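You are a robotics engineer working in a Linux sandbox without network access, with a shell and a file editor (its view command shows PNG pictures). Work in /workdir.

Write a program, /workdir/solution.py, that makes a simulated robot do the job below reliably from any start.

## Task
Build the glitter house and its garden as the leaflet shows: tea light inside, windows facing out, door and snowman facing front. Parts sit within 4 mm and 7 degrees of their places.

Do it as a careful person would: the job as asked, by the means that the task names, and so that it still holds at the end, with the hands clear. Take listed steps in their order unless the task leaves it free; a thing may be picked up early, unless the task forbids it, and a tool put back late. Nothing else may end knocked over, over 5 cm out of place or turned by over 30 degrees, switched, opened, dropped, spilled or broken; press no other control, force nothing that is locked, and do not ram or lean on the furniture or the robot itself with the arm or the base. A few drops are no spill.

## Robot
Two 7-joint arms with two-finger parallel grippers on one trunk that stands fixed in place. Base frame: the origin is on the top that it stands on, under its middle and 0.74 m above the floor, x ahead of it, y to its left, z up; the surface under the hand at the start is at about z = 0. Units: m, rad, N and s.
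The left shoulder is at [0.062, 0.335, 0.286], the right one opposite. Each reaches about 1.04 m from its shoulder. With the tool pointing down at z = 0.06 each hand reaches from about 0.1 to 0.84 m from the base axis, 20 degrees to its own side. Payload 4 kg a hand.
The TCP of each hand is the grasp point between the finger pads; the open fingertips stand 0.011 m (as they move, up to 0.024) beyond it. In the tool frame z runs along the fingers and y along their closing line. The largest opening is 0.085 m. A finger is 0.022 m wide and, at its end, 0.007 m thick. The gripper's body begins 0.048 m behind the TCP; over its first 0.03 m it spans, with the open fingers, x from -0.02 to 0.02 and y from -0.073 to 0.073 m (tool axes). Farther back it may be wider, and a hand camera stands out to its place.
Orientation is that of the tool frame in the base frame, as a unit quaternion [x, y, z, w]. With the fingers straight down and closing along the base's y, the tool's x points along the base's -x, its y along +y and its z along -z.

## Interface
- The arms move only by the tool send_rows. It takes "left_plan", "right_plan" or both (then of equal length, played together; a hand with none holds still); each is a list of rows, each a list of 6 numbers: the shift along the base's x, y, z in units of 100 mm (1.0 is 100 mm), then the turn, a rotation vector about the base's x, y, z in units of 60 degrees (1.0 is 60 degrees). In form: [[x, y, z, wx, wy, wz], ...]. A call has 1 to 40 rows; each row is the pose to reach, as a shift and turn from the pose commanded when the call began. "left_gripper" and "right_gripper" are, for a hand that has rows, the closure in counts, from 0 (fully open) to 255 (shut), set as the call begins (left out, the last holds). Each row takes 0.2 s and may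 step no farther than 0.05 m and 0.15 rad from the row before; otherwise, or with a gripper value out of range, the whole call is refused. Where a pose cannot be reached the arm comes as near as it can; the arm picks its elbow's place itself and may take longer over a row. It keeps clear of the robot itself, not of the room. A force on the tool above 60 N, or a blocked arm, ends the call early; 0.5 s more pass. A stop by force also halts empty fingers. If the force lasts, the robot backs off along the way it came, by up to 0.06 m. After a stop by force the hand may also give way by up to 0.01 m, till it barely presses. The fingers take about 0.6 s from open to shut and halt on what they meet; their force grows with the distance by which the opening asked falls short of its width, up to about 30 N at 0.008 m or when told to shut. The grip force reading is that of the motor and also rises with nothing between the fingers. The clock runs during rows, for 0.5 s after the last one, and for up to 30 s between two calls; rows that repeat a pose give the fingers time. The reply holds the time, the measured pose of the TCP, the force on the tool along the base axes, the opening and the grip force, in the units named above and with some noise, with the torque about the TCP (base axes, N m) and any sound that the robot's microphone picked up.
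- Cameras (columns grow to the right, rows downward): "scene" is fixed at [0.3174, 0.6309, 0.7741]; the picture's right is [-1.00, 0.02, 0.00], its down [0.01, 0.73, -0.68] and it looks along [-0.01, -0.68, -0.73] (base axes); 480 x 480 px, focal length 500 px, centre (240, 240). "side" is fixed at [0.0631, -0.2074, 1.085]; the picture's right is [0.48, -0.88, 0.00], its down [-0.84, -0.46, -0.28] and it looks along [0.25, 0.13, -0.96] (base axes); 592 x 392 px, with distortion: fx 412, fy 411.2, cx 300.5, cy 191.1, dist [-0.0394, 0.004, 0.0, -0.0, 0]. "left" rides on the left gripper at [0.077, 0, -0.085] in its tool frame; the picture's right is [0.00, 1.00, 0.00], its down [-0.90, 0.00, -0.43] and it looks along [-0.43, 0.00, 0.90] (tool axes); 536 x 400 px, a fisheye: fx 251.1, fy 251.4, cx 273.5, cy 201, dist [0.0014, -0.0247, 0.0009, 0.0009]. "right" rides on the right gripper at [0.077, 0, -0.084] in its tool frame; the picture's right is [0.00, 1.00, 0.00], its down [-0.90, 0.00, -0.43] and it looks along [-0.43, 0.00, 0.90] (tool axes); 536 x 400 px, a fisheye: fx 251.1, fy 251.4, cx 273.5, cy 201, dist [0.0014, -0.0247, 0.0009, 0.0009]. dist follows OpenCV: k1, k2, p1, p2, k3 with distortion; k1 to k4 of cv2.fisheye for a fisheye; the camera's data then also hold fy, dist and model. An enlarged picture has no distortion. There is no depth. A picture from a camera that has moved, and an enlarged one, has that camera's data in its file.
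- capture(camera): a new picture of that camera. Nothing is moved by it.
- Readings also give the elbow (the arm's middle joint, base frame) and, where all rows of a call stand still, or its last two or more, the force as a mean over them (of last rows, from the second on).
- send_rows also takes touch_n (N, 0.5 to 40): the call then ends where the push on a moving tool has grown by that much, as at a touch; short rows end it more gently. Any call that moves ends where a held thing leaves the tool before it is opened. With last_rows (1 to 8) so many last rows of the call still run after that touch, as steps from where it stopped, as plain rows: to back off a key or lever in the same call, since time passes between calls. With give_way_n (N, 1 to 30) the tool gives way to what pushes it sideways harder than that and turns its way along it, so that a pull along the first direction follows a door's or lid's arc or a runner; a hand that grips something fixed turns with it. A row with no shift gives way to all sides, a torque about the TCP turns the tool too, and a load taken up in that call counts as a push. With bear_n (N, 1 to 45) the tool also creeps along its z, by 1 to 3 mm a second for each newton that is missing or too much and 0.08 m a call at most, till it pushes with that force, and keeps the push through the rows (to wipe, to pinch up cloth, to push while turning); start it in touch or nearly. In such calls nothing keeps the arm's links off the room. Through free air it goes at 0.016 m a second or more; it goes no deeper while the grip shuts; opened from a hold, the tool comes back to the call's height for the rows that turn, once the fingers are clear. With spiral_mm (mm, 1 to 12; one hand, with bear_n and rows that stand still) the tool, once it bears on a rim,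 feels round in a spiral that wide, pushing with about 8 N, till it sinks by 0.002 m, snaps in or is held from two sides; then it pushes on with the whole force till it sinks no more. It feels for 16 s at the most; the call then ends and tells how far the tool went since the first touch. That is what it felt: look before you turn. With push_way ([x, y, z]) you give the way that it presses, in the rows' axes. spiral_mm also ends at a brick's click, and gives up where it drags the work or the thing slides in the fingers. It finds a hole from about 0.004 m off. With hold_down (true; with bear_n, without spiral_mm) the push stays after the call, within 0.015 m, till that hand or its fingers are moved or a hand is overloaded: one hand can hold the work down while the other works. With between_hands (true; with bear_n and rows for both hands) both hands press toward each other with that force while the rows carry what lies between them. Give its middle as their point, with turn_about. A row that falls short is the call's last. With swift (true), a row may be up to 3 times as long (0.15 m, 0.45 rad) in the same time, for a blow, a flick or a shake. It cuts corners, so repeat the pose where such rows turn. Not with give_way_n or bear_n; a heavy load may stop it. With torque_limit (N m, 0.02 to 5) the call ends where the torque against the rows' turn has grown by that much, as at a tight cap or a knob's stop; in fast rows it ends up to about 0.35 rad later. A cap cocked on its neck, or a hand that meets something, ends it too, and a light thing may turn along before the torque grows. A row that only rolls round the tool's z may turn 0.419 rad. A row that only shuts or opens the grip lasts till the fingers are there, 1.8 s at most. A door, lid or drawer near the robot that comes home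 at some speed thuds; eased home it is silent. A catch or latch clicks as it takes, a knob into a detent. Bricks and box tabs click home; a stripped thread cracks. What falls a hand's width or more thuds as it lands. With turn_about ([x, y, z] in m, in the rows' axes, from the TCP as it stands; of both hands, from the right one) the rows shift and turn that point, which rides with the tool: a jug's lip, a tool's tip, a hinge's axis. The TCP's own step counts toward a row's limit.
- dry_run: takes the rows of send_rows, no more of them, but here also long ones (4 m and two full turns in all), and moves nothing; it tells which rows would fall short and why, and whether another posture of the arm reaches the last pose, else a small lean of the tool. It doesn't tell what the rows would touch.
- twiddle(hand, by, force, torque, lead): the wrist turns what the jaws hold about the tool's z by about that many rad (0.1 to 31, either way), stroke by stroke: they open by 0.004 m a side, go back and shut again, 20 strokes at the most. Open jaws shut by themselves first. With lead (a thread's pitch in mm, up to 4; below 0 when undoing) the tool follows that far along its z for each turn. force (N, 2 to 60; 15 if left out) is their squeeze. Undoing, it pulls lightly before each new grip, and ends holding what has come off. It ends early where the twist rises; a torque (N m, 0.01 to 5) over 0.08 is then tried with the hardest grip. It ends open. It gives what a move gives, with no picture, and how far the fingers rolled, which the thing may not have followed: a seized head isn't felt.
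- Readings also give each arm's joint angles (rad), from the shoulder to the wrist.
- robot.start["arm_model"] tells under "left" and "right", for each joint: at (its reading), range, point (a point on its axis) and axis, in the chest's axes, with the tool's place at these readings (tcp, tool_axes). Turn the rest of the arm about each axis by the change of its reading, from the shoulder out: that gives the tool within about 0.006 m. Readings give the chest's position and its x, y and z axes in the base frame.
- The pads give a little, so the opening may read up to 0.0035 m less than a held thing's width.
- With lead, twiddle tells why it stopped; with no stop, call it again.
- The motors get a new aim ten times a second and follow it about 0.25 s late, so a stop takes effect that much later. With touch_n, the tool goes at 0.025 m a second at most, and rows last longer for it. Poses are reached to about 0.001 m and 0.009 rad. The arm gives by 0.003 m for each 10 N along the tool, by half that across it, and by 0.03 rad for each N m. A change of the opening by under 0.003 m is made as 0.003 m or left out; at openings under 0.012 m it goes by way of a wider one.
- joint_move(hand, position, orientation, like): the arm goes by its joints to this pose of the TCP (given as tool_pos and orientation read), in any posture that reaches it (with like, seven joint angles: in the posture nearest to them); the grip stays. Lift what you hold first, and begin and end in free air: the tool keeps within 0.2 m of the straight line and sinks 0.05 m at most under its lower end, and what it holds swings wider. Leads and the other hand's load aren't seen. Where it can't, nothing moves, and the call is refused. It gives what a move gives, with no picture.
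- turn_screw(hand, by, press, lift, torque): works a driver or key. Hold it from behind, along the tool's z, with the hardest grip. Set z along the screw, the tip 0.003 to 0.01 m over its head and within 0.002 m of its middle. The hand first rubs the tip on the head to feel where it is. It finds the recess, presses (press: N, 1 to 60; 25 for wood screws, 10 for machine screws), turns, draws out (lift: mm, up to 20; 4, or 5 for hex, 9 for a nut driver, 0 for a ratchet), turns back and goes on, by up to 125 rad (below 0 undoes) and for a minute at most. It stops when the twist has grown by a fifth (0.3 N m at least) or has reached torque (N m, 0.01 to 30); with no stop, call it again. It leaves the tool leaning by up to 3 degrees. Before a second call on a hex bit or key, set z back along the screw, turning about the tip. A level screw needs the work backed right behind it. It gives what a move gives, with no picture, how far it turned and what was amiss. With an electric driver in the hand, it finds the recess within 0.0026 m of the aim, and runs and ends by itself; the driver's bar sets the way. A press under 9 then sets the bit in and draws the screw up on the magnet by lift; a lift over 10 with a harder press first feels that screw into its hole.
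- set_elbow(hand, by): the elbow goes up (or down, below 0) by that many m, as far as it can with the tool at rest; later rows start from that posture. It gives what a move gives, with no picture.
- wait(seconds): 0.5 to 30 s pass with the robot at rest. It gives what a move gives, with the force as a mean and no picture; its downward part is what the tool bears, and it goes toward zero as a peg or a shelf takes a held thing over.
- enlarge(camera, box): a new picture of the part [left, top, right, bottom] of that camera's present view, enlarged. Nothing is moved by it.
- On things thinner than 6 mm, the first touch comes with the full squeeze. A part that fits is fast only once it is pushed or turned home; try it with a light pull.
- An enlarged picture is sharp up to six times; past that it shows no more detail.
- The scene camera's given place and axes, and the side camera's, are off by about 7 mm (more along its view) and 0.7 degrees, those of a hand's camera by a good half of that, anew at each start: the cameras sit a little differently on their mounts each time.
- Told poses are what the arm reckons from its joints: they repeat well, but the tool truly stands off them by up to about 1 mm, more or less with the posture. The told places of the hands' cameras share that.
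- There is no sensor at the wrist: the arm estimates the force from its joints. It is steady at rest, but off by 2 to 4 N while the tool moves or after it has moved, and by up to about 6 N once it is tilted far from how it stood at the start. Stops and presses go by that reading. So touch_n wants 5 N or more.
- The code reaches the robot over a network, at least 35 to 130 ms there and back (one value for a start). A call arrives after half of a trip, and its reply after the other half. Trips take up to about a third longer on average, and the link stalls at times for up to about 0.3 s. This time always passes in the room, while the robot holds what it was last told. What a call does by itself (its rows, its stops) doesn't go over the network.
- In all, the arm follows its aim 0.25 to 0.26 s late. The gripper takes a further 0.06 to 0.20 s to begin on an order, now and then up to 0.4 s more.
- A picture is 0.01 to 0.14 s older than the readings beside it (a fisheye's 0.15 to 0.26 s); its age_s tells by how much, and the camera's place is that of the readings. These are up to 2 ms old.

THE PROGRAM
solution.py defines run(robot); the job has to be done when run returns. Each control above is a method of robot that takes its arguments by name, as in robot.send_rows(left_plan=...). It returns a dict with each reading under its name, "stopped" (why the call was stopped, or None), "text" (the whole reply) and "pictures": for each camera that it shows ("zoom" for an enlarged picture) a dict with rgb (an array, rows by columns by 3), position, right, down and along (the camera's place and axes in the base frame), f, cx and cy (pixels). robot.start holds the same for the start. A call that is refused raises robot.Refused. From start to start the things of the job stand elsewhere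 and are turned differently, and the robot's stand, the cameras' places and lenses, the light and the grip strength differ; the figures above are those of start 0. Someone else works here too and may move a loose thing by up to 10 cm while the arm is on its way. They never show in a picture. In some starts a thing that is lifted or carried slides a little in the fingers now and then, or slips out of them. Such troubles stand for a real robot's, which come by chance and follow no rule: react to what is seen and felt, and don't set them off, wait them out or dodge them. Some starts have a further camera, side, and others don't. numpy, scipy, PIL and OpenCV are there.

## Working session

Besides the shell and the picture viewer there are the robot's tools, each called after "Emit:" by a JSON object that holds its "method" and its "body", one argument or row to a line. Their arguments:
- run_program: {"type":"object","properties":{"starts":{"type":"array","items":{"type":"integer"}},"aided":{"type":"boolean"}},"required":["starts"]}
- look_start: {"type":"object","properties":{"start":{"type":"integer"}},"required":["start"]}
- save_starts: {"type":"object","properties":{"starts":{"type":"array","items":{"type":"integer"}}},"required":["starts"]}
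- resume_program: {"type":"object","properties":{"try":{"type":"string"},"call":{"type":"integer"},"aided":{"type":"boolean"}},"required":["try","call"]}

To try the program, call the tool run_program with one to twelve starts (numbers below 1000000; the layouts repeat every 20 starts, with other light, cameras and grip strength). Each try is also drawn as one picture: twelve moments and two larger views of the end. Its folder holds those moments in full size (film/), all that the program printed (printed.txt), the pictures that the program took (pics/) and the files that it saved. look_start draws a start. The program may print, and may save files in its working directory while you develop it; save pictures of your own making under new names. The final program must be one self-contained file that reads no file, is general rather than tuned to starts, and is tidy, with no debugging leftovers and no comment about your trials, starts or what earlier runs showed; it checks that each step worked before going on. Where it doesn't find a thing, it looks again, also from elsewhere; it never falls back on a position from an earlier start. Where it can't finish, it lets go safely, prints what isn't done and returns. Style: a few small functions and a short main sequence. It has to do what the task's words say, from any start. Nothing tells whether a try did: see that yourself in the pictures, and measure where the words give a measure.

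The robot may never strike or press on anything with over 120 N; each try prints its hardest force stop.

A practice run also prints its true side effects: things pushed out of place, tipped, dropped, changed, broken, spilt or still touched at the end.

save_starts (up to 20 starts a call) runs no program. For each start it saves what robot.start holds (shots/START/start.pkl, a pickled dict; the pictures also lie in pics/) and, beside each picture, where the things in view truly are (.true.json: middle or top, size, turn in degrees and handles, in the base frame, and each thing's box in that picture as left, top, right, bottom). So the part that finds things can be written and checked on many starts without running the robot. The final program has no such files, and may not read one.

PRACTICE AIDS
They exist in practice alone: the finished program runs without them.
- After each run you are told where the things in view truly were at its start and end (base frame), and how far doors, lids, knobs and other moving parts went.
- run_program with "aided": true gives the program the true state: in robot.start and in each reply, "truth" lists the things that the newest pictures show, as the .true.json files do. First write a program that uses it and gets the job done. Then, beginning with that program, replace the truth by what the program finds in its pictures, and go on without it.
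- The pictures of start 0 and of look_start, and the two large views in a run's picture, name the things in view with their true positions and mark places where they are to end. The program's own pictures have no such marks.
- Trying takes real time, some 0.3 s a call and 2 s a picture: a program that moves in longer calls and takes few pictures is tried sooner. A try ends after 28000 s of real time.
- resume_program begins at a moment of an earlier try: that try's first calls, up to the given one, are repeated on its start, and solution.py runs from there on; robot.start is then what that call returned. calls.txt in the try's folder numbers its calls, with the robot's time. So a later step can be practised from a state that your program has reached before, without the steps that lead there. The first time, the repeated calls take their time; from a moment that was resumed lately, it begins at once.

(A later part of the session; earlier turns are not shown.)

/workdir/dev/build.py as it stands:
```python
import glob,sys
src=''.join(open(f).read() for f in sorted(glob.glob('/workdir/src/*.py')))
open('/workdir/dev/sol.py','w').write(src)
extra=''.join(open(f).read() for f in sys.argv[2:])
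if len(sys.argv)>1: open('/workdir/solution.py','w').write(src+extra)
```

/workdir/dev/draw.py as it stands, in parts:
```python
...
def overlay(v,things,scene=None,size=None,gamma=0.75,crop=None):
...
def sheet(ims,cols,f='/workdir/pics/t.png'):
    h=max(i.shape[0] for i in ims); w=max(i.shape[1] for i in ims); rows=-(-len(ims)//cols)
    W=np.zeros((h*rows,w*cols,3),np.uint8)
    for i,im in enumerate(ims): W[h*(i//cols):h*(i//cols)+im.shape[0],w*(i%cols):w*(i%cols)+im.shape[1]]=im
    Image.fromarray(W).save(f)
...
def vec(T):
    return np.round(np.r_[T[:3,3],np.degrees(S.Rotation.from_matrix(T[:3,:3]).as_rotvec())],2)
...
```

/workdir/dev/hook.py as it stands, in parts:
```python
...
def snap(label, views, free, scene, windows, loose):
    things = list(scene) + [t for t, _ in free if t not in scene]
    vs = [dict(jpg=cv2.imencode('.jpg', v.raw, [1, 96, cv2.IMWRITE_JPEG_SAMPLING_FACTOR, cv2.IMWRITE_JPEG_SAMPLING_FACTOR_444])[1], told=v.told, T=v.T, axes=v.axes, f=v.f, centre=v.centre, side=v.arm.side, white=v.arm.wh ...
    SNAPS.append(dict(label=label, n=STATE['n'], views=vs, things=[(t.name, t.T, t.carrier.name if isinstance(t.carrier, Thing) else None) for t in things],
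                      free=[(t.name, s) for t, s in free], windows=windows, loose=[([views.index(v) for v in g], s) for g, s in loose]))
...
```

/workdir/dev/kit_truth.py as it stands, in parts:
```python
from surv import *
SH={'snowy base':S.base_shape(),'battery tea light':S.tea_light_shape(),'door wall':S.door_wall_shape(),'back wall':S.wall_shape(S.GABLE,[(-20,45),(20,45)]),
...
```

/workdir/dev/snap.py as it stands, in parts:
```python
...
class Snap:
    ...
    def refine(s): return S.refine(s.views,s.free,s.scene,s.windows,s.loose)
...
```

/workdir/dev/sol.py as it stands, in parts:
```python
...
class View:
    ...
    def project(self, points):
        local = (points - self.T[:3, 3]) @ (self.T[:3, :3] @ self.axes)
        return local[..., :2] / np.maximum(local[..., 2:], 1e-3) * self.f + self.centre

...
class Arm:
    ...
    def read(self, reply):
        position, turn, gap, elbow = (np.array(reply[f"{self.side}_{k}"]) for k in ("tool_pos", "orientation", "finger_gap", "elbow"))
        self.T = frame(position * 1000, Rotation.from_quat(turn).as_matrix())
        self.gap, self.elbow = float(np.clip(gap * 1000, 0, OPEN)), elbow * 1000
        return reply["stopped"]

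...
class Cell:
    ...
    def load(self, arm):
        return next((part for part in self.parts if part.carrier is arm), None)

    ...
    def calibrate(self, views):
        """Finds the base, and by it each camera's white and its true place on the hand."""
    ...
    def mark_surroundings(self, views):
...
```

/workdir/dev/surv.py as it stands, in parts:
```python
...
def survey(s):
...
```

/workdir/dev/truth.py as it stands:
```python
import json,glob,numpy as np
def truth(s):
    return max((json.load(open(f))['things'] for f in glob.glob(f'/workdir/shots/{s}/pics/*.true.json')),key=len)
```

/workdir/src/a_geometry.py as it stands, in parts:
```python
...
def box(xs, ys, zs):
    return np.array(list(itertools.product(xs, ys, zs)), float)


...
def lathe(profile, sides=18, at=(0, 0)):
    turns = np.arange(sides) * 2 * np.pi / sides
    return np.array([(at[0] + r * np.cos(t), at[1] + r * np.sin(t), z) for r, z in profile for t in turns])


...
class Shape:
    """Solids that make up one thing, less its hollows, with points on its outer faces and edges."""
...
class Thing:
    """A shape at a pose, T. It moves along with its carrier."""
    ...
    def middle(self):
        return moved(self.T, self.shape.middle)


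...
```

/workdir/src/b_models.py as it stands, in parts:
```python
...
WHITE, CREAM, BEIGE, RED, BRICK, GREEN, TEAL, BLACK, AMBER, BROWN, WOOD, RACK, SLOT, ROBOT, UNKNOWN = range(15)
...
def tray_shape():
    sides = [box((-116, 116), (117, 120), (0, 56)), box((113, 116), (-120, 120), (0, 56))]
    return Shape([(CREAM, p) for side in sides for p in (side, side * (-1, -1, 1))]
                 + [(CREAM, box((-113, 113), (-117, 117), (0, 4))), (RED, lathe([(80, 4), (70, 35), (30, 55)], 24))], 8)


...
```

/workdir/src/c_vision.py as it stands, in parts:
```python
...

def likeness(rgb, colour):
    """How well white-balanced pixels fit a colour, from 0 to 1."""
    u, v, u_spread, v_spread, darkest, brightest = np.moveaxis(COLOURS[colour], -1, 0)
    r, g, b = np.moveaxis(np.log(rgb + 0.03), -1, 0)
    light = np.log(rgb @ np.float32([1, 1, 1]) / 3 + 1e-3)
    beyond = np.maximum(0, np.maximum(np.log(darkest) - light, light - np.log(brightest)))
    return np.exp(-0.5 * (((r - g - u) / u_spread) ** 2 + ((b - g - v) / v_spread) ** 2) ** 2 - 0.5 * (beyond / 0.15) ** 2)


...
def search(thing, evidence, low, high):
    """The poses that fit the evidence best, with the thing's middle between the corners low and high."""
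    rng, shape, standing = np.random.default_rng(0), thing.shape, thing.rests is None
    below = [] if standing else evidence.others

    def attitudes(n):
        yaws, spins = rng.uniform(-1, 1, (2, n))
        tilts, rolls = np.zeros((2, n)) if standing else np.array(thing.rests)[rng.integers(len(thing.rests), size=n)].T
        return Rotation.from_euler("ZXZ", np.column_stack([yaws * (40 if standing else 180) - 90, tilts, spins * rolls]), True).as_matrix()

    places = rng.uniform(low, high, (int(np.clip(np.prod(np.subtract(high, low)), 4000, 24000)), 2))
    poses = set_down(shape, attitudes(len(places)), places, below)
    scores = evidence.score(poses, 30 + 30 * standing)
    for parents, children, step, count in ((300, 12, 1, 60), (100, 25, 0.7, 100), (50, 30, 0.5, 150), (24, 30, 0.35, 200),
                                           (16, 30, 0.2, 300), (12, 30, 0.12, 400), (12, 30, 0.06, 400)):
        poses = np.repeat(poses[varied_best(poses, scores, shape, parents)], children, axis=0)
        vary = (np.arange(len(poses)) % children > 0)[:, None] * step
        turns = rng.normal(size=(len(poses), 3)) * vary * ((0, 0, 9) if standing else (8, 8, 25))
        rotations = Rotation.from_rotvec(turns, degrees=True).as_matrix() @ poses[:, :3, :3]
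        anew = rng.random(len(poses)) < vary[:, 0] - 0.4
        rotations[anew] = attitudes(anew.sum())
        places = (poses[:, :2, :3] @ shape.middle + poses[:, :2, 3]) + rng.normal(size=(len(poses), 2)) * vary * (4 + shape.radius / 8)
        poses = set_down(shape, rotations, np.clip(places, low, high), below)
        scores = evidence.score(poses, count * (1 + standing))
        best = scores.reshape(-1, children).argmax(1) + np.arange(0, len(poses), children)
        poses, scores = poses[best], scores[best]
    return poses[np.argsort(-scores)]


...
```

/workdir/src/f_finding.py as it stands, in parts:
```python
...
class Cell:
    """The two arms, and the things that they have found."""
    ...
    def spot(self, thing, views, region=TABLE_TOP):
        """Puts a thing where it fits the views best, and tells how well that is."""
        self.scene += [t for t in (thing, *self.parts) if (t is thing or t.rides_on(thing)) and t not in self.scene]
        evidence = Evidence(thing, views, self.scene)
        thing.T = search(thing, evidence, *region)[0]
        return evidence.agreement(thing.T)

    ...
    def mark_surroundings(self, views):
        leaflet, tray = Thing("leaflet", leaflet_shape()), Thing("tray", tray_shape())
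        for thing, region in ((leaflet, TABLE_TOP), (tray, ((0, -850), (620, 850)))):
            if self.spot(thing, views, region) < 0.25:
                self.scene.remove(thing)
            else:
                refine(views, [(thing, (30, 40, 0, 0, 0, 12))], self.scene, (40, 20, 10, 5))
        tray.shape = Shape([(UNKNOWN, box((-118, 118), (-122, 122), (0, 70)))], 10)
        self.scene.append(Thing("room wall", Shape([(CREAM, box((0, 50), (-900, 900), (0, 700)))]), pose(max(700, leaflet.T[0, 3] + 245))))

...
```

```bash
cd /workdir && ls dev runs shots | head -100; cat dev/snap.py; cat dev/t_tray.py; python3 - <<'E'
import json,glob
f=sorted(glob.glob('shots/3/pics/*side*.true.json')+glob.glob('shots/3/pics/*scene*.true.json'))
d=json.load(open(f[0]))
print(f, type(d))
for q in (d if isinstance(d,list) else d.get('things',d)): print(q)
E
```

```text
dev:
all.sh
build.py
draw.py
exp1.py
exp2.py
exp3.py
exp4.py
exp_common.py
fake.py
fakeall.sh
hook.py
kit_truth.py
lib0.py
m1.py
m_base.py
rect.py
resid.py
sheet.py
snap.py
sol.py
surv.py
t1.py
t2.py
t_calib.py
t_tray.py
truth.py

runs:
002_start0
003_start0
004_start0
005_start0
006_start7
007_start1
007_start12
007_start16
007_start18
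007_start30
007_start9
008_start7
008_start8
009_start20
010_start41
010_start42
010_start44
010_start45
010_start46
010_start49
010_start50
010_start52
010_start54
010_start56
010_start58
010_start59
011_start13
011_start15
011_start3
011_start7

shots:
0
1
10
11
12
13
14
15
16
17
18
19
2
3
4
5
6
7
8
9
from draw import *
import pickle,glob,functools
class R: start=pickle.load(open('/workdir/shots/0/start.pkl','rb'))
CELL=S.Cell(R)
SHAPES={t.name:t.shape for t in [CELL.base,*CELL.racks,*CELL.parts,CELL.table]}
SHAPES.update({'leaflet':S.leaflet_shape(),'tray':S.Shape([(S.UNKNOWN,S.box((-118,118),(-122,122),(0,70)))],10),'room wall':S.Shape([(S.CREAM,S.box((0,50),(-900,900),(0,700)))])})
@functools.lru_cache(20)
def snaps(run): return pickle.load(open(glob.glob(f'/workdir/runs/{run}/snaps.pkl')[0],'rb'))
class Snap:
    def __init__(s,run,k):
        d=s.d=snaps(run)[k]; s.label=d['label']; s.views=[]; arms={h:S.Arm(R,h) for h in('left','right')}
        for q in d['views']:
            for a,(T,g,e) in zip(arms.values(),q['state']): a.T,a.gap,a.elbow=T,g,e
            v=S.View.__new__(S.View); v.raw=cv2.imdecode(q['jpg'],1); v.told,v.T,v.axes,v.f,v.centre=(q[k] for k in('told','T','axes','f','centre')); v.size=np.array(v.raw.shape[1::-1])
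            v.arm=arms[q['side']]; v.arm.white=q['white']; v.robot_parts=[p for a in arms.values() for p in a.parts()]+S.trunk(); v.state=q['state']; s.views.append(v)
        s.arms=arms; s.by={n:S.Thing(n,SHAPES[n],T) for n,T,c in d['things']}
        for p in CELL.parts:
            if p.name in s.by: s.by[p.name].rests,s.by[p.name].freedom,s.by[p.name].round=p.rests,p.freedom,p.round
        for n,T,c in d['things']:
            if c in s.by: s.by[n].put(T,s.by[c])
        s.scene=list(s.by.values()); s.free=[(s.by[n],sp) for n,sp in d['free']]; s.loose=[([s.views[i] for i in g],sp) for g,sp in d['loose']]; s.windows=d['windows']
    def refine(s): return S.refine(s.views,s.free,s.scene,s.windows,s.loose)
    def show(s,size=760,things=None,crop=None,plain=False): return [overlay(v,[] if plain else things or [t for t,_ in s.free],s.scene,size,crop=crop) for v in s.views]
def zoom(v,things,scene,point,r,size=500,gamma=0.75):
    c=v.project(np.array(point,float)); k=size/(2*r*v.scale(np.array(point)))
    M=np.array([[-k,0,size/2+k*c[0]],[0,-k,size/2+k*c[1]]]); im=cv2.warpAffine((255*(v.raw/255.)**gamma).astype(np.uint8),M,(size,size),flags=cv2.INTER_CUBIC)
    for t in things:
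        for q in S.visible_edges(v,t,scene,4000)[1]: cv2.circle(im,tuple(np.round((M@np.r_[q,1])*16).astype(int).tolist()),20,(0,255,255),-1,cv2.LINE_AA,4)
    return im
if __name__=='__main__':
    ims=[]
    for a in sys.argv[2:]:
        run,k=(sys.argv[1],a) if ':' not in a else a.split(':')
        s=Snap(run,int(k)); print(s.label,np.round(s.refine(),2)); ims+=s.show(760 if len(sys.argv)<4 else 500)
    sheet(ims,2 if len(ims)<3 else 4 if len(ims)>6 or len(ims)==4 else 3)
from snap import *
def tray(w,d,h,tp=0):
    sides=[np.vstack([S.box((-w+10,w-10),(d-3,d),(h,)),S.box((-w+10,w-10),(d-3-tp,d-tp),(0,))]),np.vstack([S.box((w-3,w),(-d+10,d-10),(h,)),S.box((w-3-tp,w-tp),(-d+10,d-10),(0,))])]
    return S.Shape([(S.CREAM,p) for side in sides for p in (side,side*(-1,-1,1))]+[(S.CREAM,S.box((3-w+tp,w-3-tp),(3-d+tp,d-3-tp),(0,4)))],8)
for run,c in (('011_start3',(322,-632)),('011_start15',(322,-582)))[int(sys.argv[1]):][:1]:
    s=Snap(run,0); s.refine(); t=S.Thing('tray',None); res=[]
    vs=[v for v in s.views if v.shows(v.project(np.array([*c,30.])),-60)]
    for w in (116,124,132,140):
        for d in (112,118,124):
            for h,tp in ((50,0),(60,0),(70,0),(50,6),(60,6),(70,6)):
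                t.shape=tray(w,d,h,tp); t.T=S.pose(c[0],c[1]+128-w,0,-90); sh=S.refine(vs,[(t,(30,30,0,0,0,1))],[],(12,6,3))[0]; res.append((round(float(sh),2),w,d,h,tp,vec(t.T)[[0,1,5]].round().tolist()))
    print(*sorted(res)[-6:],sep='\n')
    _,w,d,h,tp,p=max(res); t.shape=tray(w,d,h,tp); t.T=S.pose(p[0],p[1],0,p[2]); sheet([overlay(v,[t],[t],500) for v in vs[-3:]],3,f'/workdir/pics/t{sys.argv[1]}.png')
['shots/3/pics/000_scene.true.json', 'shots/3/pics/000_side.true.json'] <class 'dict'>
{'name': 'snowy base', 'centre': [0.37, -0.002, 0.013], 'size': [0.28, 0.17, 0.026], 'yaw': -91.0, 'tilt': 0, 'foot_top_z': [0.0, 0.026], 'box': [173, 234, 282, 304]}
{'name': 'battery tea light', 'centre': [0.279, 0.19, 0.037], 'size': [0.038, 0.038, 0.037], 'yaw': -97.0, 'tilt': 0, 'foot_top_z': [0.018, 0.055], 'box': [211, 302, 227, 318]}
{'name': 'door wall', 'centre': [0.384, 0.344, 0.066], 'size': [0.09, 0.011, 0.119], 'yaw': -91.0, 'tilt': 0, 'foot_top_z': [0.006, 0.125], 'box': [130, 302, 158, 348]}
{'name': 'back wall', 'centre': [0.44, 0.344, 0.066], 'size': [0.09, 0.003, 0.119], 'yaw': -91.0, 'tilt': 0, 'foot_top_z': [0.006, 0.125], 'box': [113, 294, 139, 339]}
{'name': 'side wall', 'centre': [0.386, 0.232, 0.042], 'size': [0.06, 0.003, 0.072], 'yaw': -91.0, 'tilt': 0, 'foot_top_z': [0.006, 0.078], 'box': [164, 283, 181, 315]}
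{'name': 'side wall', 'centre': [0.438, 0.232, 0.042], 'size': [0.06, 0.003, 0.072], 'yaw': -91.0, 'tilt': 0, 'foot_top_z': [0.006, 0.078], 'box': [147, 275, 165, 305]}
{'name': 'house roof', 'centre': [0.396, -0.37, 0.059], 'size': [0.104, 0.088, 0.081], 'yaw': -132.0, 'tilt': 0, 'foot_top_z': [0.018, 0.099], 'box': [265, 165, 306, 202]}
{'name': 'green tree half', 'centre': [0.253, -0.227, 0.057], 'size': [0.058, 0.003, 0.102], 'yaw': -90.0, 'tilt': 0, 'foot_top_z': [0.006, 0.108], 'box': [300, 203, 310, 232]}
{'name': 'teal tree half', 'centre': [0.365, -0.227, 0.057], 'size': [0.058, 0.003, 0.102], 'yaw': -90.0, 'tilt': 0, 'foot_top_z': [0.006, 0.108], 'box': [266, 191, 276, 221]}
{'name': 'green tree half', 'centre': [0.309, -0.227, 0.057], 'size': [0.058, 0.003, 0.102], 'yaw': -90.0, 'tilt': 0, 'foot_top_z': [0.006, 0.108], 'box': [283, 197, 293, 226]}
{'name': 'teal tree half', 'centre': [0.421, -0.227, 0.057], 'size': [0.058, 0.003, 0.102], 'yaw': -90.0, 'tilt': 0, 'foot_top_z': [0.006, 0.108], 'box': [253, 186, 260, 206]}
{'name': 'picket fence', 'centre': [0.273, 0.346, 0.029], 'size': [0.09, 0.003, 0.046], 'yaw': -91.0, 'tilt': 0, 'foot_top_z': [0.006, 0.052], 'box': [171, 332, 196, 368]}
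{'name': 'picket fence', 'centre': [0.328, 0.345, 0.029], 'size': [0.09, 0.003, 0.046], 'yaw': -91.0, 'tilt': 0, 'foot_top_z': [0.006, 0.052], 'box': [152, 323, 177, 358]}
{'name': 'snowman body', 'centre': [0.066, -0.192, 0.025], 'size': [0.03, 0.03, 0.049], 'yaw': -136.0, 'tilt': 0, 'foot_top_z': [0.0, 0.049], 'box': [355, 248, 366, 263]}
{'name': 'snowman head', 'centre': [0.169, -0.153, 0.015], 'size': [0.024, 0.024, 0.03], 'yaw': 36.0, 'tilt': 0, 'foot_top_z': [0.0, 0.03], 'box': [316, 248, 324, 259]}
{'name': 'street lamp', 'centre': [0.263, -0.383, 0.053], 'size': [0.02, 0.02, 0.093], 'yaw': -90.0, 'tilt': 0, 'foot_top_z': [0.006, 0.099], 'box': [323, 179, 332, 204]}
```

View /workdir/start0/pics/000_scene.png

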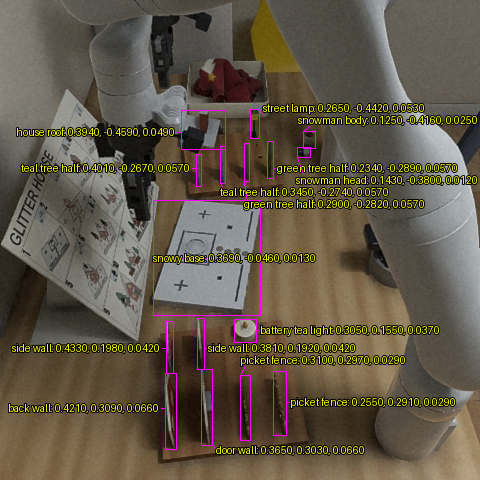

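```bash
cd /workdir && tail -12 runs/011_start15/log.txt | cut -c1-260; tail -8 runs/011_start15/calls.txt | cut -c1-300; ls runs/011_start15; tail -n1 runs/011_*/log.txt
```

```text
 101  206.0   send_rows left gap 37.2 F [-0.1, -0.4, 4.0] z 55.0  
 103  206.0   #7 measure base 0.84 d[0.1, -0.3, -0.5, -0.0, 0.0, -0.3]  | tea light 0.68 d[-0.3, -0.1, -0.7, 0.8, -1.0, -0.0] true[-1.6, 1.9, 1.0] y-73.0/8 t0/1.4 cam[0.9, 0.2, 0.5, -0.1, 0.2, -0.0]
 105  210.1 place tea light
 107  210.1   #8 install tea light 0.87 d[-0.0, 1.8, 0.4, -0.1, 0.8, 0.0] true[-1.6, 0.0, 0.6] y-73.0/8 t0/0.9
 107  210.1 install tea light DONE off [2.3, 0.8]
 112  217.4 choose back wall left on base lean 0/0 grip [0.0, 0.0, 99.0]
 115  219.7   #9 check wall rack 0.72 d[0.9, -1.5, -0.0, 0.0, 0.0, 0.1]  | back wall 0.96 d[0.1, 0.1, 0.1, -0.4, 0.2, 0.1] true[-1.3, -0.9, 0.4] y-83.0/-83 t0/0.4
 119  225.2   send_rows left gap 3.3 F [-2.0, -1.7, 0.9] z 117.8  
 120  226.8 pick back wall
 123  235.5 place RAISED Trouble the arm fell short
 123  235.5 install RAISED Trouble the arm fell short
 123  235.5 END real 262 cpu 46
116 220.8 s send_rows
117 222.6 s send_rows
118 223.5 s send_rows
119 225.2 s send_rows
120 226.8 s send_rows
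121 227.0 s dry_run
122 232.9 s send_rows
123 235.5 s send_rows
calls.txt
film
film.png
log.txt
pics
printed.txt
snaps.pkl
solution.py
==> runs/011_start13/log.txt <==
 311  482.4 END real 547 cpu 59

==> runs/011_start15/log.txt <==
 123  235.5 END real 262 cpu 46

==> runs/011_start3/log.txt <==
 184  345.5 END real 363 cpu 77

==> runs/011_start7/log.txt <==
 190  303.6 END real 354 cpu 56
```

```bash
cd /workdir && cat dev/fake.py dev/fakeall.sh; cat dev/draw.py
```

```text
# kinematic stand-in for the robot, to test the planning on all layouts
from kit_truth import *
import time
ARG=sys.argv[1:]
def true_pose(s,name,shape):
    t=[t for t in truth(s) if t['name']==name][0]; c=np.array(t['centre'])*1000; mid=shape.middle.copy()
    if 'head' in name: mid[:2]=0
    if t['tilt']==0: return S.pose(*c,t['yaw'])@S.pose(*-mid)
    rng=np.random.default_rng(s+int(os.environ.get('SEED',0)))
    R=S.pose(yaw=t['yaw'],roll=t['tilt']) if 'roof' in name else S.pose(yaw=t['yaw']+(0 if 'SEED' not in os.environ else rng.uniform(0,360)),roll=t['tilt'])@S.pose(yaw=rng.uniform(-60,60)+180)
    return R,c
import os
class FA(S.Arm):
    clock=0
    def follow(self,poses,gap=None,**o):
        prev=self.T
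        for T in poses:
            assert S.norm(T[:3,3]-prev[:3,3])<50 and S.turn_between(T,prev)<8.59; prev=T
        FA.clock+=0.2*len(poses)+0.8
        self.T=poses[-1]; self.elbow=self.raised_elbow(self.T)
        if gap is not None: self.gap=gap if gap>0 else self.gap-S.PLAY
    def reaches(self,poses): return True
    def reset_posture(self): self.T=self.home; self.elbow=self.raised_elbow(self.T)
class FB(S.Builder):
    def view(self,arm,*a): FA.clock+=2; return S.Thing("",None,arm.camera())
    def check(self,*a): pass
    def measure(self,*a): FA.clock+=4
    def choose(self,part):
        t0=time.time(); p=super().choose(part); ob=self.obstacles(p.arm,part)
        a,b=part.T@p.grip.T,p.support.T@p.seat@p.grip.T
        r=[self.room(p.arm,p.grip.width,T@p.grip.T,ob) for T in (part.T,p.support.T@p.seat)]
        txt=f"{part.name[:12]}:{p.arm.side[0]}{'*' if p.support is self.table else ''} l{S.angle(a[:3,2],-S.UP):.0f}/{S.angle(b[:3,2],-S.UP):.0f} r{r[0]:.1f}/{r[1]:.1f} s{p.arm.strain(a):.2f}/{p.arm.strain(b):.2f} h{self.hover(p,part,ob)} t{time.time()-t0:.0f}"
        if 'ALL' in os.environ or min(r)<2.5 or '*' in txt or 'l0/0' not in txt or time.time()-t0>8: print('   ',txt)
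        return p
LF={1:(452,-10),2:(488,26),4:(487,9),5:(489,17),6:(491,6),9:(499,-96),10:(497,14),12:(498,-8),14:(451,-67),18:(448,148),19:(398,-12),16:(401,148)}
S.Arm=FA; S.refine=lambda *a,**k:[1]
for s in map(int,ARG):
    class R: start=pickle.load(open(f'/workdir/shots/{s}/start.pkl','rb'))
    b=FB(R); tn={t.name:t for t in true_things(s)}; FA.clock=0; t0=time.time()
    b.base.T=tn['snowy base'].T; b.racks[0].T=tn['left rack'].T; b.racks[1].T=tn['right rack'].T
    lf=S.Thing('leaflet',S.leaflet_shape(),S.pose(*LF.get(s,(max(b.base.T[0,3]+125,[t for t in true_things(s) if t.name=='door wall'][0].T[0,3]+122),b.base.T[1,3]+15,-90))[:2],0,-90))
    b.scene=[b.base,*b.racks,lf,S.Thing('room wall',S.Shape([(S.CREAM,S.box((0,50),(-900,900),(0,700)))]),S.pose(lf.T[0,3]+245))]
    for p in b.parts:
        if p.carrier is None:
            T=true_pose(s,{'tea light':'battery tea light','roof':'house roof'}.get(p.name,p.name),p.shape)
            p.T=S.set_down(p.shape,T[0][None,:3,:3],T[1][None,:2],b.scene)[0] if isinstance(T,tuple) else T
    b.scene+=b.parts
    for a in b.arms: a.reset_posture()
    print(s,'tour',len(b.tour()))
    try:
        for p in b.parts:
            if p.carrier is None: b.look_round(p,50)
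        for p in b.parts: b.install(p)
    except S.Trouble as e: print('   TROUBLE',e)
    print('   clock',round(FA.clock),'cpu',round(time.time()-t0),flush=True)
export OMP_NUM_THREADS=1 OPENBLAS_NUM_THREADS=1
python3 dev/fake.py ${1:-0 1 2 3 4 5 6 7 8 9} > /tmp/a.txt 2>&1 &
python3 dev/fake.py ${2:-10 11 12 13 14 15 16 17 18 19} > /tmp/b.txt 2>&1; wait; cat /tmp/a.txt /tmp/b.txt
import sys; sys.path.insert(0,'/workdir/dev')
import sol as S, numpy as np, cv2, json
from PIL import Image
def overlay(v,things,scene=None,size=None,gamma=0.75,crop=None):
    k=2; im=cv2.resize((255*(v.raw/255.)**gamma).astype(np.uint8),None,fx=k,fy=k,interpolation=cv2.INTER_CUBIC)
    for t in things:
        p,px,n,a,b=S.visible_edges(v,t,list(scene or things)+([t] if scene and t not in scene else []),4000)
        for q in px: cv2.circle(im,(int(round((q[0]*k+0.5)*16)),int(round((q[1]*k+0.5)*16))),14,(0,255,255),-1,cv2.LINE_AA,4)
    if crop is not None:
        c=v.project(crop.middle())*k; r=int(crop.shape.radius*v.scale(crop.middle())*k*1.15)
        im=cv2.getRectSubPix(im,(2*r,2*r),(float(c[0]),float(c[1])))
    im=np.ascontiguousarray(im[::-1,::-1])
    return cv2.resize(im,(size,size*im.shape[0]//im.shape[1]),interpolation=cv2.INTER_AREA) if size else im
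def sheet(ims,cols,f='/workdir/pics/t.png'):
    h=max(i.shape[0] for i in ims); w=max(i.shape[1] for i in ims); rows=-(-len(ims)//cols)
    W=np.zeros((h*rows,w*cols,3),np.uint8)
    for i,im in enumerate(ims): W[h*(i//cols):h*(i//cols)+im.shape[0],w*(i%cols):w*(i%cols)+im.shape[1]]=im
    Image.fromarray(W).save(f)
def load(f):
    p=json.load(open(f.replace('.png','.json'))); p['rgb']=np.array(Image.open(f).convert('RGB')); return p
def vec(T):
    return np.round(np.r_[T[:3,3],np.degrees(S.Rotation.from_matrix(T[:3,:3]).as_rotvec())],2)
np.set_printoptions(suppress=True,linewidth=200)
```

```bash
cd /workdir && python3 - <<'E'
import re
def sub(f,a,b,n=1):
    s=open(f).read(); assert a in s,(f,a); open(f,'w').write(s.replace(a,b) if n==0 else s.replace(a,b,n))
sub('src/b_models.py','''    sides = [box((-116, 116), (117, 120), (0, 56)), box((113, 116), (-120, 120), (0, 56))]
    return Shape([(CREAM, p) for side in sides for p in (side, side * (-1, -1, 1))]
                 + [(CREAM, box((-113, 113), (-117, 117), (0, 4))), (RED, lathe([(80, 4), (70, 35), (30, 55)], 24))], 8)''',
'''    sides = [box((-135, 135), (112, 115), (0, 52)), box((132, 135), (-115, 115), (0, 52))]
    return Shape([(CREAM, p) for side in sides for p in (side, side * (-1, -1, 1))]
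                 + [(CREAM, box((-132, 132), (-112, 112), (0, 4))), (RED, lathe([(80, 4), (70, 35), (30, 55)], 24))], 8)''')
sub('src/f_finding.py','box((-118, 118), (-122, 122), (0, 70))','box((-141, 141), (-123, 123), (0, 70))')
sub('dev/snap.py','S.box((-118,118),(-122,122),(0,70))','S.box((-141,141),(-123,123),(0,70))')
E
python3 dev/build.py; cat dev/surv.py; cat > dev/t_tray.py <<'E'
from surv import *
from snap import Snap
ims=[]
for run in ('011_start3','011_start15','011_start7','011_start13'):
    s=Snap(run,0); s.refine(); c=S.Cell.__new__(S.Cell); c.scene=[s.by['base']]; c.parts=[]
    t=S.Thing('tray',S.tray_shape()); a=c.spot(t,s.views,((0,-850),(620,850))); p=vec(t.T)
    sh=S.refine(s.views,[(t,(30,40,0,0,0,12))],c.scene,(40,20,10,5,3)); print(run,round(a,2),p,sh,vec(t.T))
    vs=sorted(s.views,key=lambda v:S.norm(v.project(t.middle())-v.centre))[:2]
    ims+=[overlay(v,[t],c.scene,400) for v in vs]
sheet(ims,4)
E
sed -i 's/^from surv import \*/from draw import */' dev/t_tray.py; cd dev && OMP_NUM_THREADS=1 python3 t_tray.py
```

```text
from draw import *
from truth import truth
import pickle,time
STARTS=[41,42,44,45,46,49,50,52,54,56,58,59]
def survey(s):
    log,start=pickle.load(open(f'/workdir/runs/010_start{s}/log.pkl','rb'))
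    class R: pass
    R.start=start
    arms={h:S.Arm(R,h) for h in('left','right')}; views=[]
    for side,p,st in log:
        for a,(T,g,e) in zip(arms.values(),st): a.T,a.gap,a.elbow=T,g,e
        views.append(S.View(p,arms[side],[q for a in arms.values() for q in a.parts()]+(S.trunk() if hasattr(S,'trunk') else [])))
    return arms,views
def outline(v,things,size=536,gamma=0.75,k=2):
    g=np.stack(np.meshgrid(np.arange(0,536,k),np.arange(0,536,k)),-1).reshape(-1,2).astype(float)
    r,c,n=S.cast(v.T[:3,3],v.rays(g),things); m=cv2.resize(c.reshape(536//k,-1).astype(np.uint8),(536,536),interpolation=cv2.INTER_NEAREST)
    im=(255*(v.raw/255.)**gamma).astype(np.uint8); im[cv2.Canny(m*18,5,10)>0]=(0,255,255)
    return cv2.resize(np.ascontiguousarray(im[::-1,::-1]),(size,size),interpolation=cv2.INTER_AREA)
011_start3 0.34 [ 323.35 -627.54    0.      0.      0.    -75.67] [np.float64(0.45555555555555555)] [ 331.87 -636.04    0.      0.      0.    -89.76]
011_start15 0.38 [ 339.17 -593.58    0.     -0.     -0.    -94.11] [np.float64(0.35397607318789587)] [ 332.9  -585.7     0.     -0.     -0.    -91.09]
011_start7 0.39 [620.    -8.26   0.     0.     0.   -89.59] [np.float64(0.39585666293393057)] [615.64  -4.04   0.    -0.    -0.   -91.62]
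011_start13 0.35 [620.   -24.94   0.    -0.    -0.   -96.72] [np.float64(0.31623449830890643)] [620.25 -26.52   0.    -0.    -0.   -97.86]
```

View /workdir/pics/t.png

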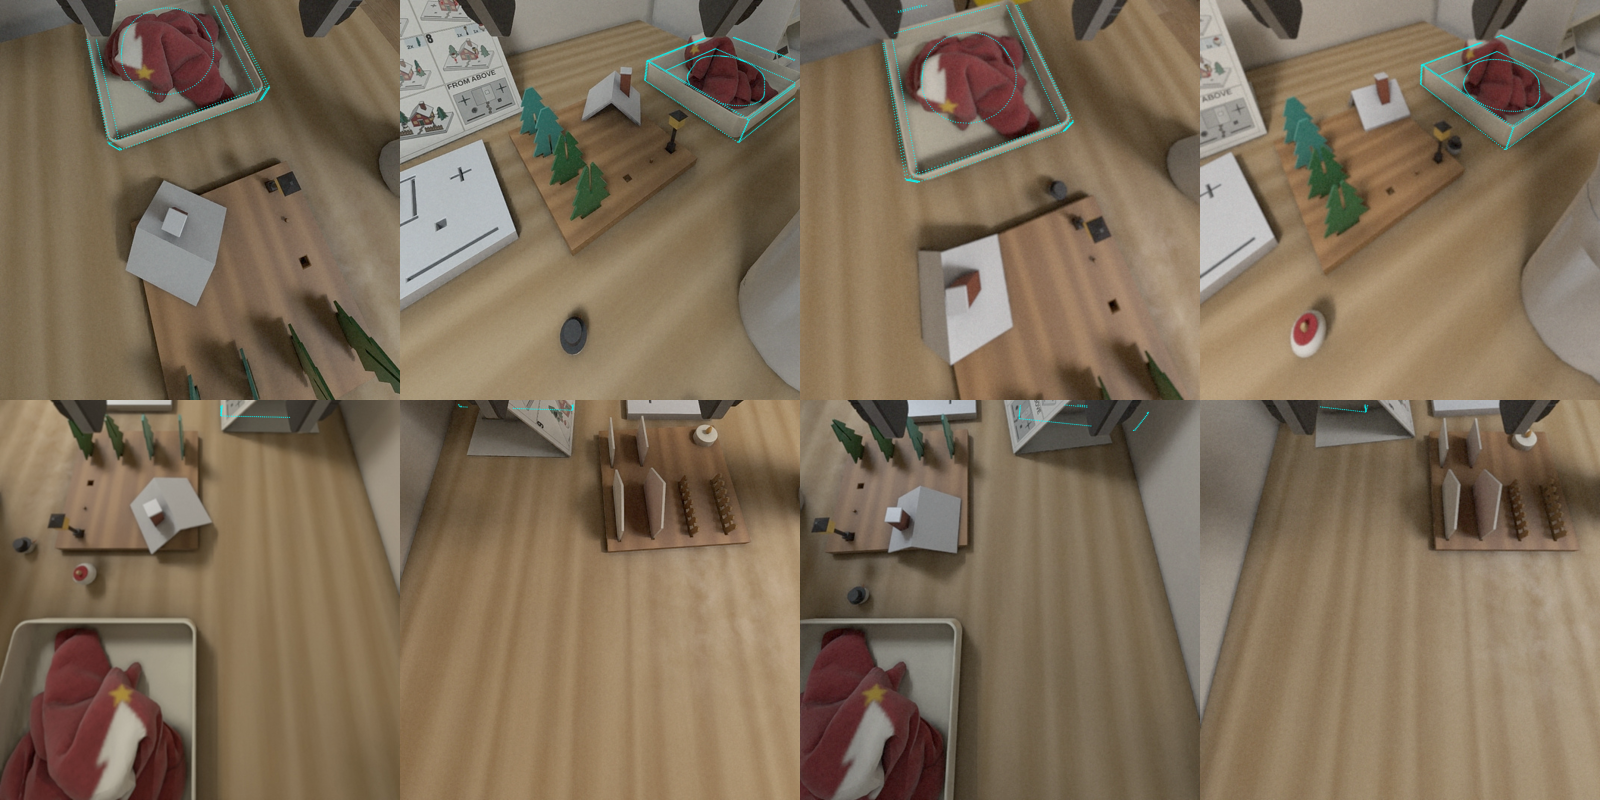

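```bash
cd /workdir && cat > dev/t_tray.py <<'E'
from surv import *
from snap import Snap,R
ims=[]
for run in sys.argv[1:]:
    c=S.Cell(R)
    if '_' in run: s=Snap(run,0); views=s.views; c.arms=list(s.arms.values())
    else: arms,views=survey(int(run)); c.arms=list(arms.values())
    c.calibrate(views); c.mark_surroundings(views); by={t.name:t for t in c.scene}
    print(run,[(n,vec(by[n].T)[[0,1,5]].round().tolist()) for n in('leaflet','tray') if n in by],flush=True)
E
cd dev; export OMP_NUM_THREADS=1; python3 t_tray.py 011_start3 011_start15 011_start7 011_start13 41 42 44 45 > /tmp/a.txt & python3 t_tray.py 46 49 50 52 54 56 58 59 > /tmp/b.txt; wait; cat /tmp/a.txt /tmp/b.txt
```

```text
011_start3 [('leaflet', [491.0, -24.0, -87.0]), ('tray', [332.0, -636.0, -90.0])]
011_start15 [('leaflet', [496.0, 80.0, -92.0]), ('tray', [334.0, -586.0, -91.0])]
011_start7 [('leaflet', [502.0, 36.0, -91.0]), ('tray', [336.0, -636.0, -90.0])]
011_start13 [('leaflet', [451.0, -22.0, -83.0]), ('tray', [277.0, -639.0, -97.0])]
41 [('leaflet', [451.0, -9.0, -91.0]), ('tray', [265.0, -678.0, -29.0])]
42 [('leaflet', [487.0, 31.0, -91.0]), ('tray', [333.0, -636.0, -90.0])]
44 [('leaflet', [487.0, 10.0, -91.0]), ('tray', [331.0, -635.0, -90.0])]
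45 [('leaflet', [489.0, 15.0, -90.0]), ('tray', [330.0, -637.0, -90.0])]
46 [('leaflet', [491.0, 6.0, -87.0]), ('tray', [330.0, -636.0, -90.0])]
49 [('leaflet', [499.0, -96.0, -90.0]), ('tray', [326.0, -727.0, -23.0])]
50 [('leaflet', [497.0, 13.0, -94.0]), ('tray', [330.0, -636.0, -90.0])]
52 [('leaflet', [498.0, -9.0, -99.0]), ('tray', [330.0, -636.0, -90.0])]
54 [('leaflet', [451.0, -67.0, -99.0]), ('tray', [284.0, -735.0, -90.0])]
56 [('leaflet', [401.0, 148.0, -97.0]), ('tray', [232.0, -535.0, -90.0])]
58 [('leaflet', [443.0, 100.0, -95.0]), ('tray', [280.0, -535.0, -90.0])]
59 [('leaflet', [398.0, -13.0, -95.0]), ('tray', [229.0, -630.0, -133.0])]
```

```bash
cd /workdir && python3 - <<'E'
def sub(f,a,b,n=1):
    s=open(f).read(); assert a in s,(f,a); open(f,'w').write(s.replace(a,b) if n==0 else s.replace(a,b,n))
sub('src/c_vision.py','''        anew = rng.random(len(poses)) < vary[:, 0] - 0.4
''','''        anew = (rng.random(len(poses)) < vary[:, 0] - 0.4) | standing & (rotations[:, 1, 0] > -np.cos(np.radians(SKEW)))
''')
sub('src/c_vision.py','yaws * (40 if standing else 180)','yaws * (SKEW if standing else 180)')
sub('src/c_vision.py','''def likeness(''','''SKEW = 25.0  # how far the boards, the leaflet and the tray may be turned from facing the robot


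def likeness(''')
s=open('src/c_vision.py').read().replace('''])


SKEW''','''])
SKEW'''); open('src/c_vision.py','w').write(s)
E
python3 dev/build.py; cd dev; export OMP_NUM_THREADS=1; python3 t_tray.py 011_start13 41 > /tmp/a.txt & python3 t_tray.py 49 59 > /tmp/b.txt; wait; cat /tmp/a.txt /tmp/b.txt
```

```text
011_start13 [('leaflet', [451.0, -22.0, -83.0]), ('tray', [281.0, -641.0, -92.0])]
41 [('leaflet', [451.0, -9.0, -91.0]), ('tray', [280.0, -686.0, -90.0])]
49 [('leaflet', [499.0, -96.0, -90.0]), ('tray', [324.0, -736.0, -90.0])]
59 [('leaflet', [398.0, -13.0, -95.0]), ('tray', [222.0, -634.0, -84.0])]
```

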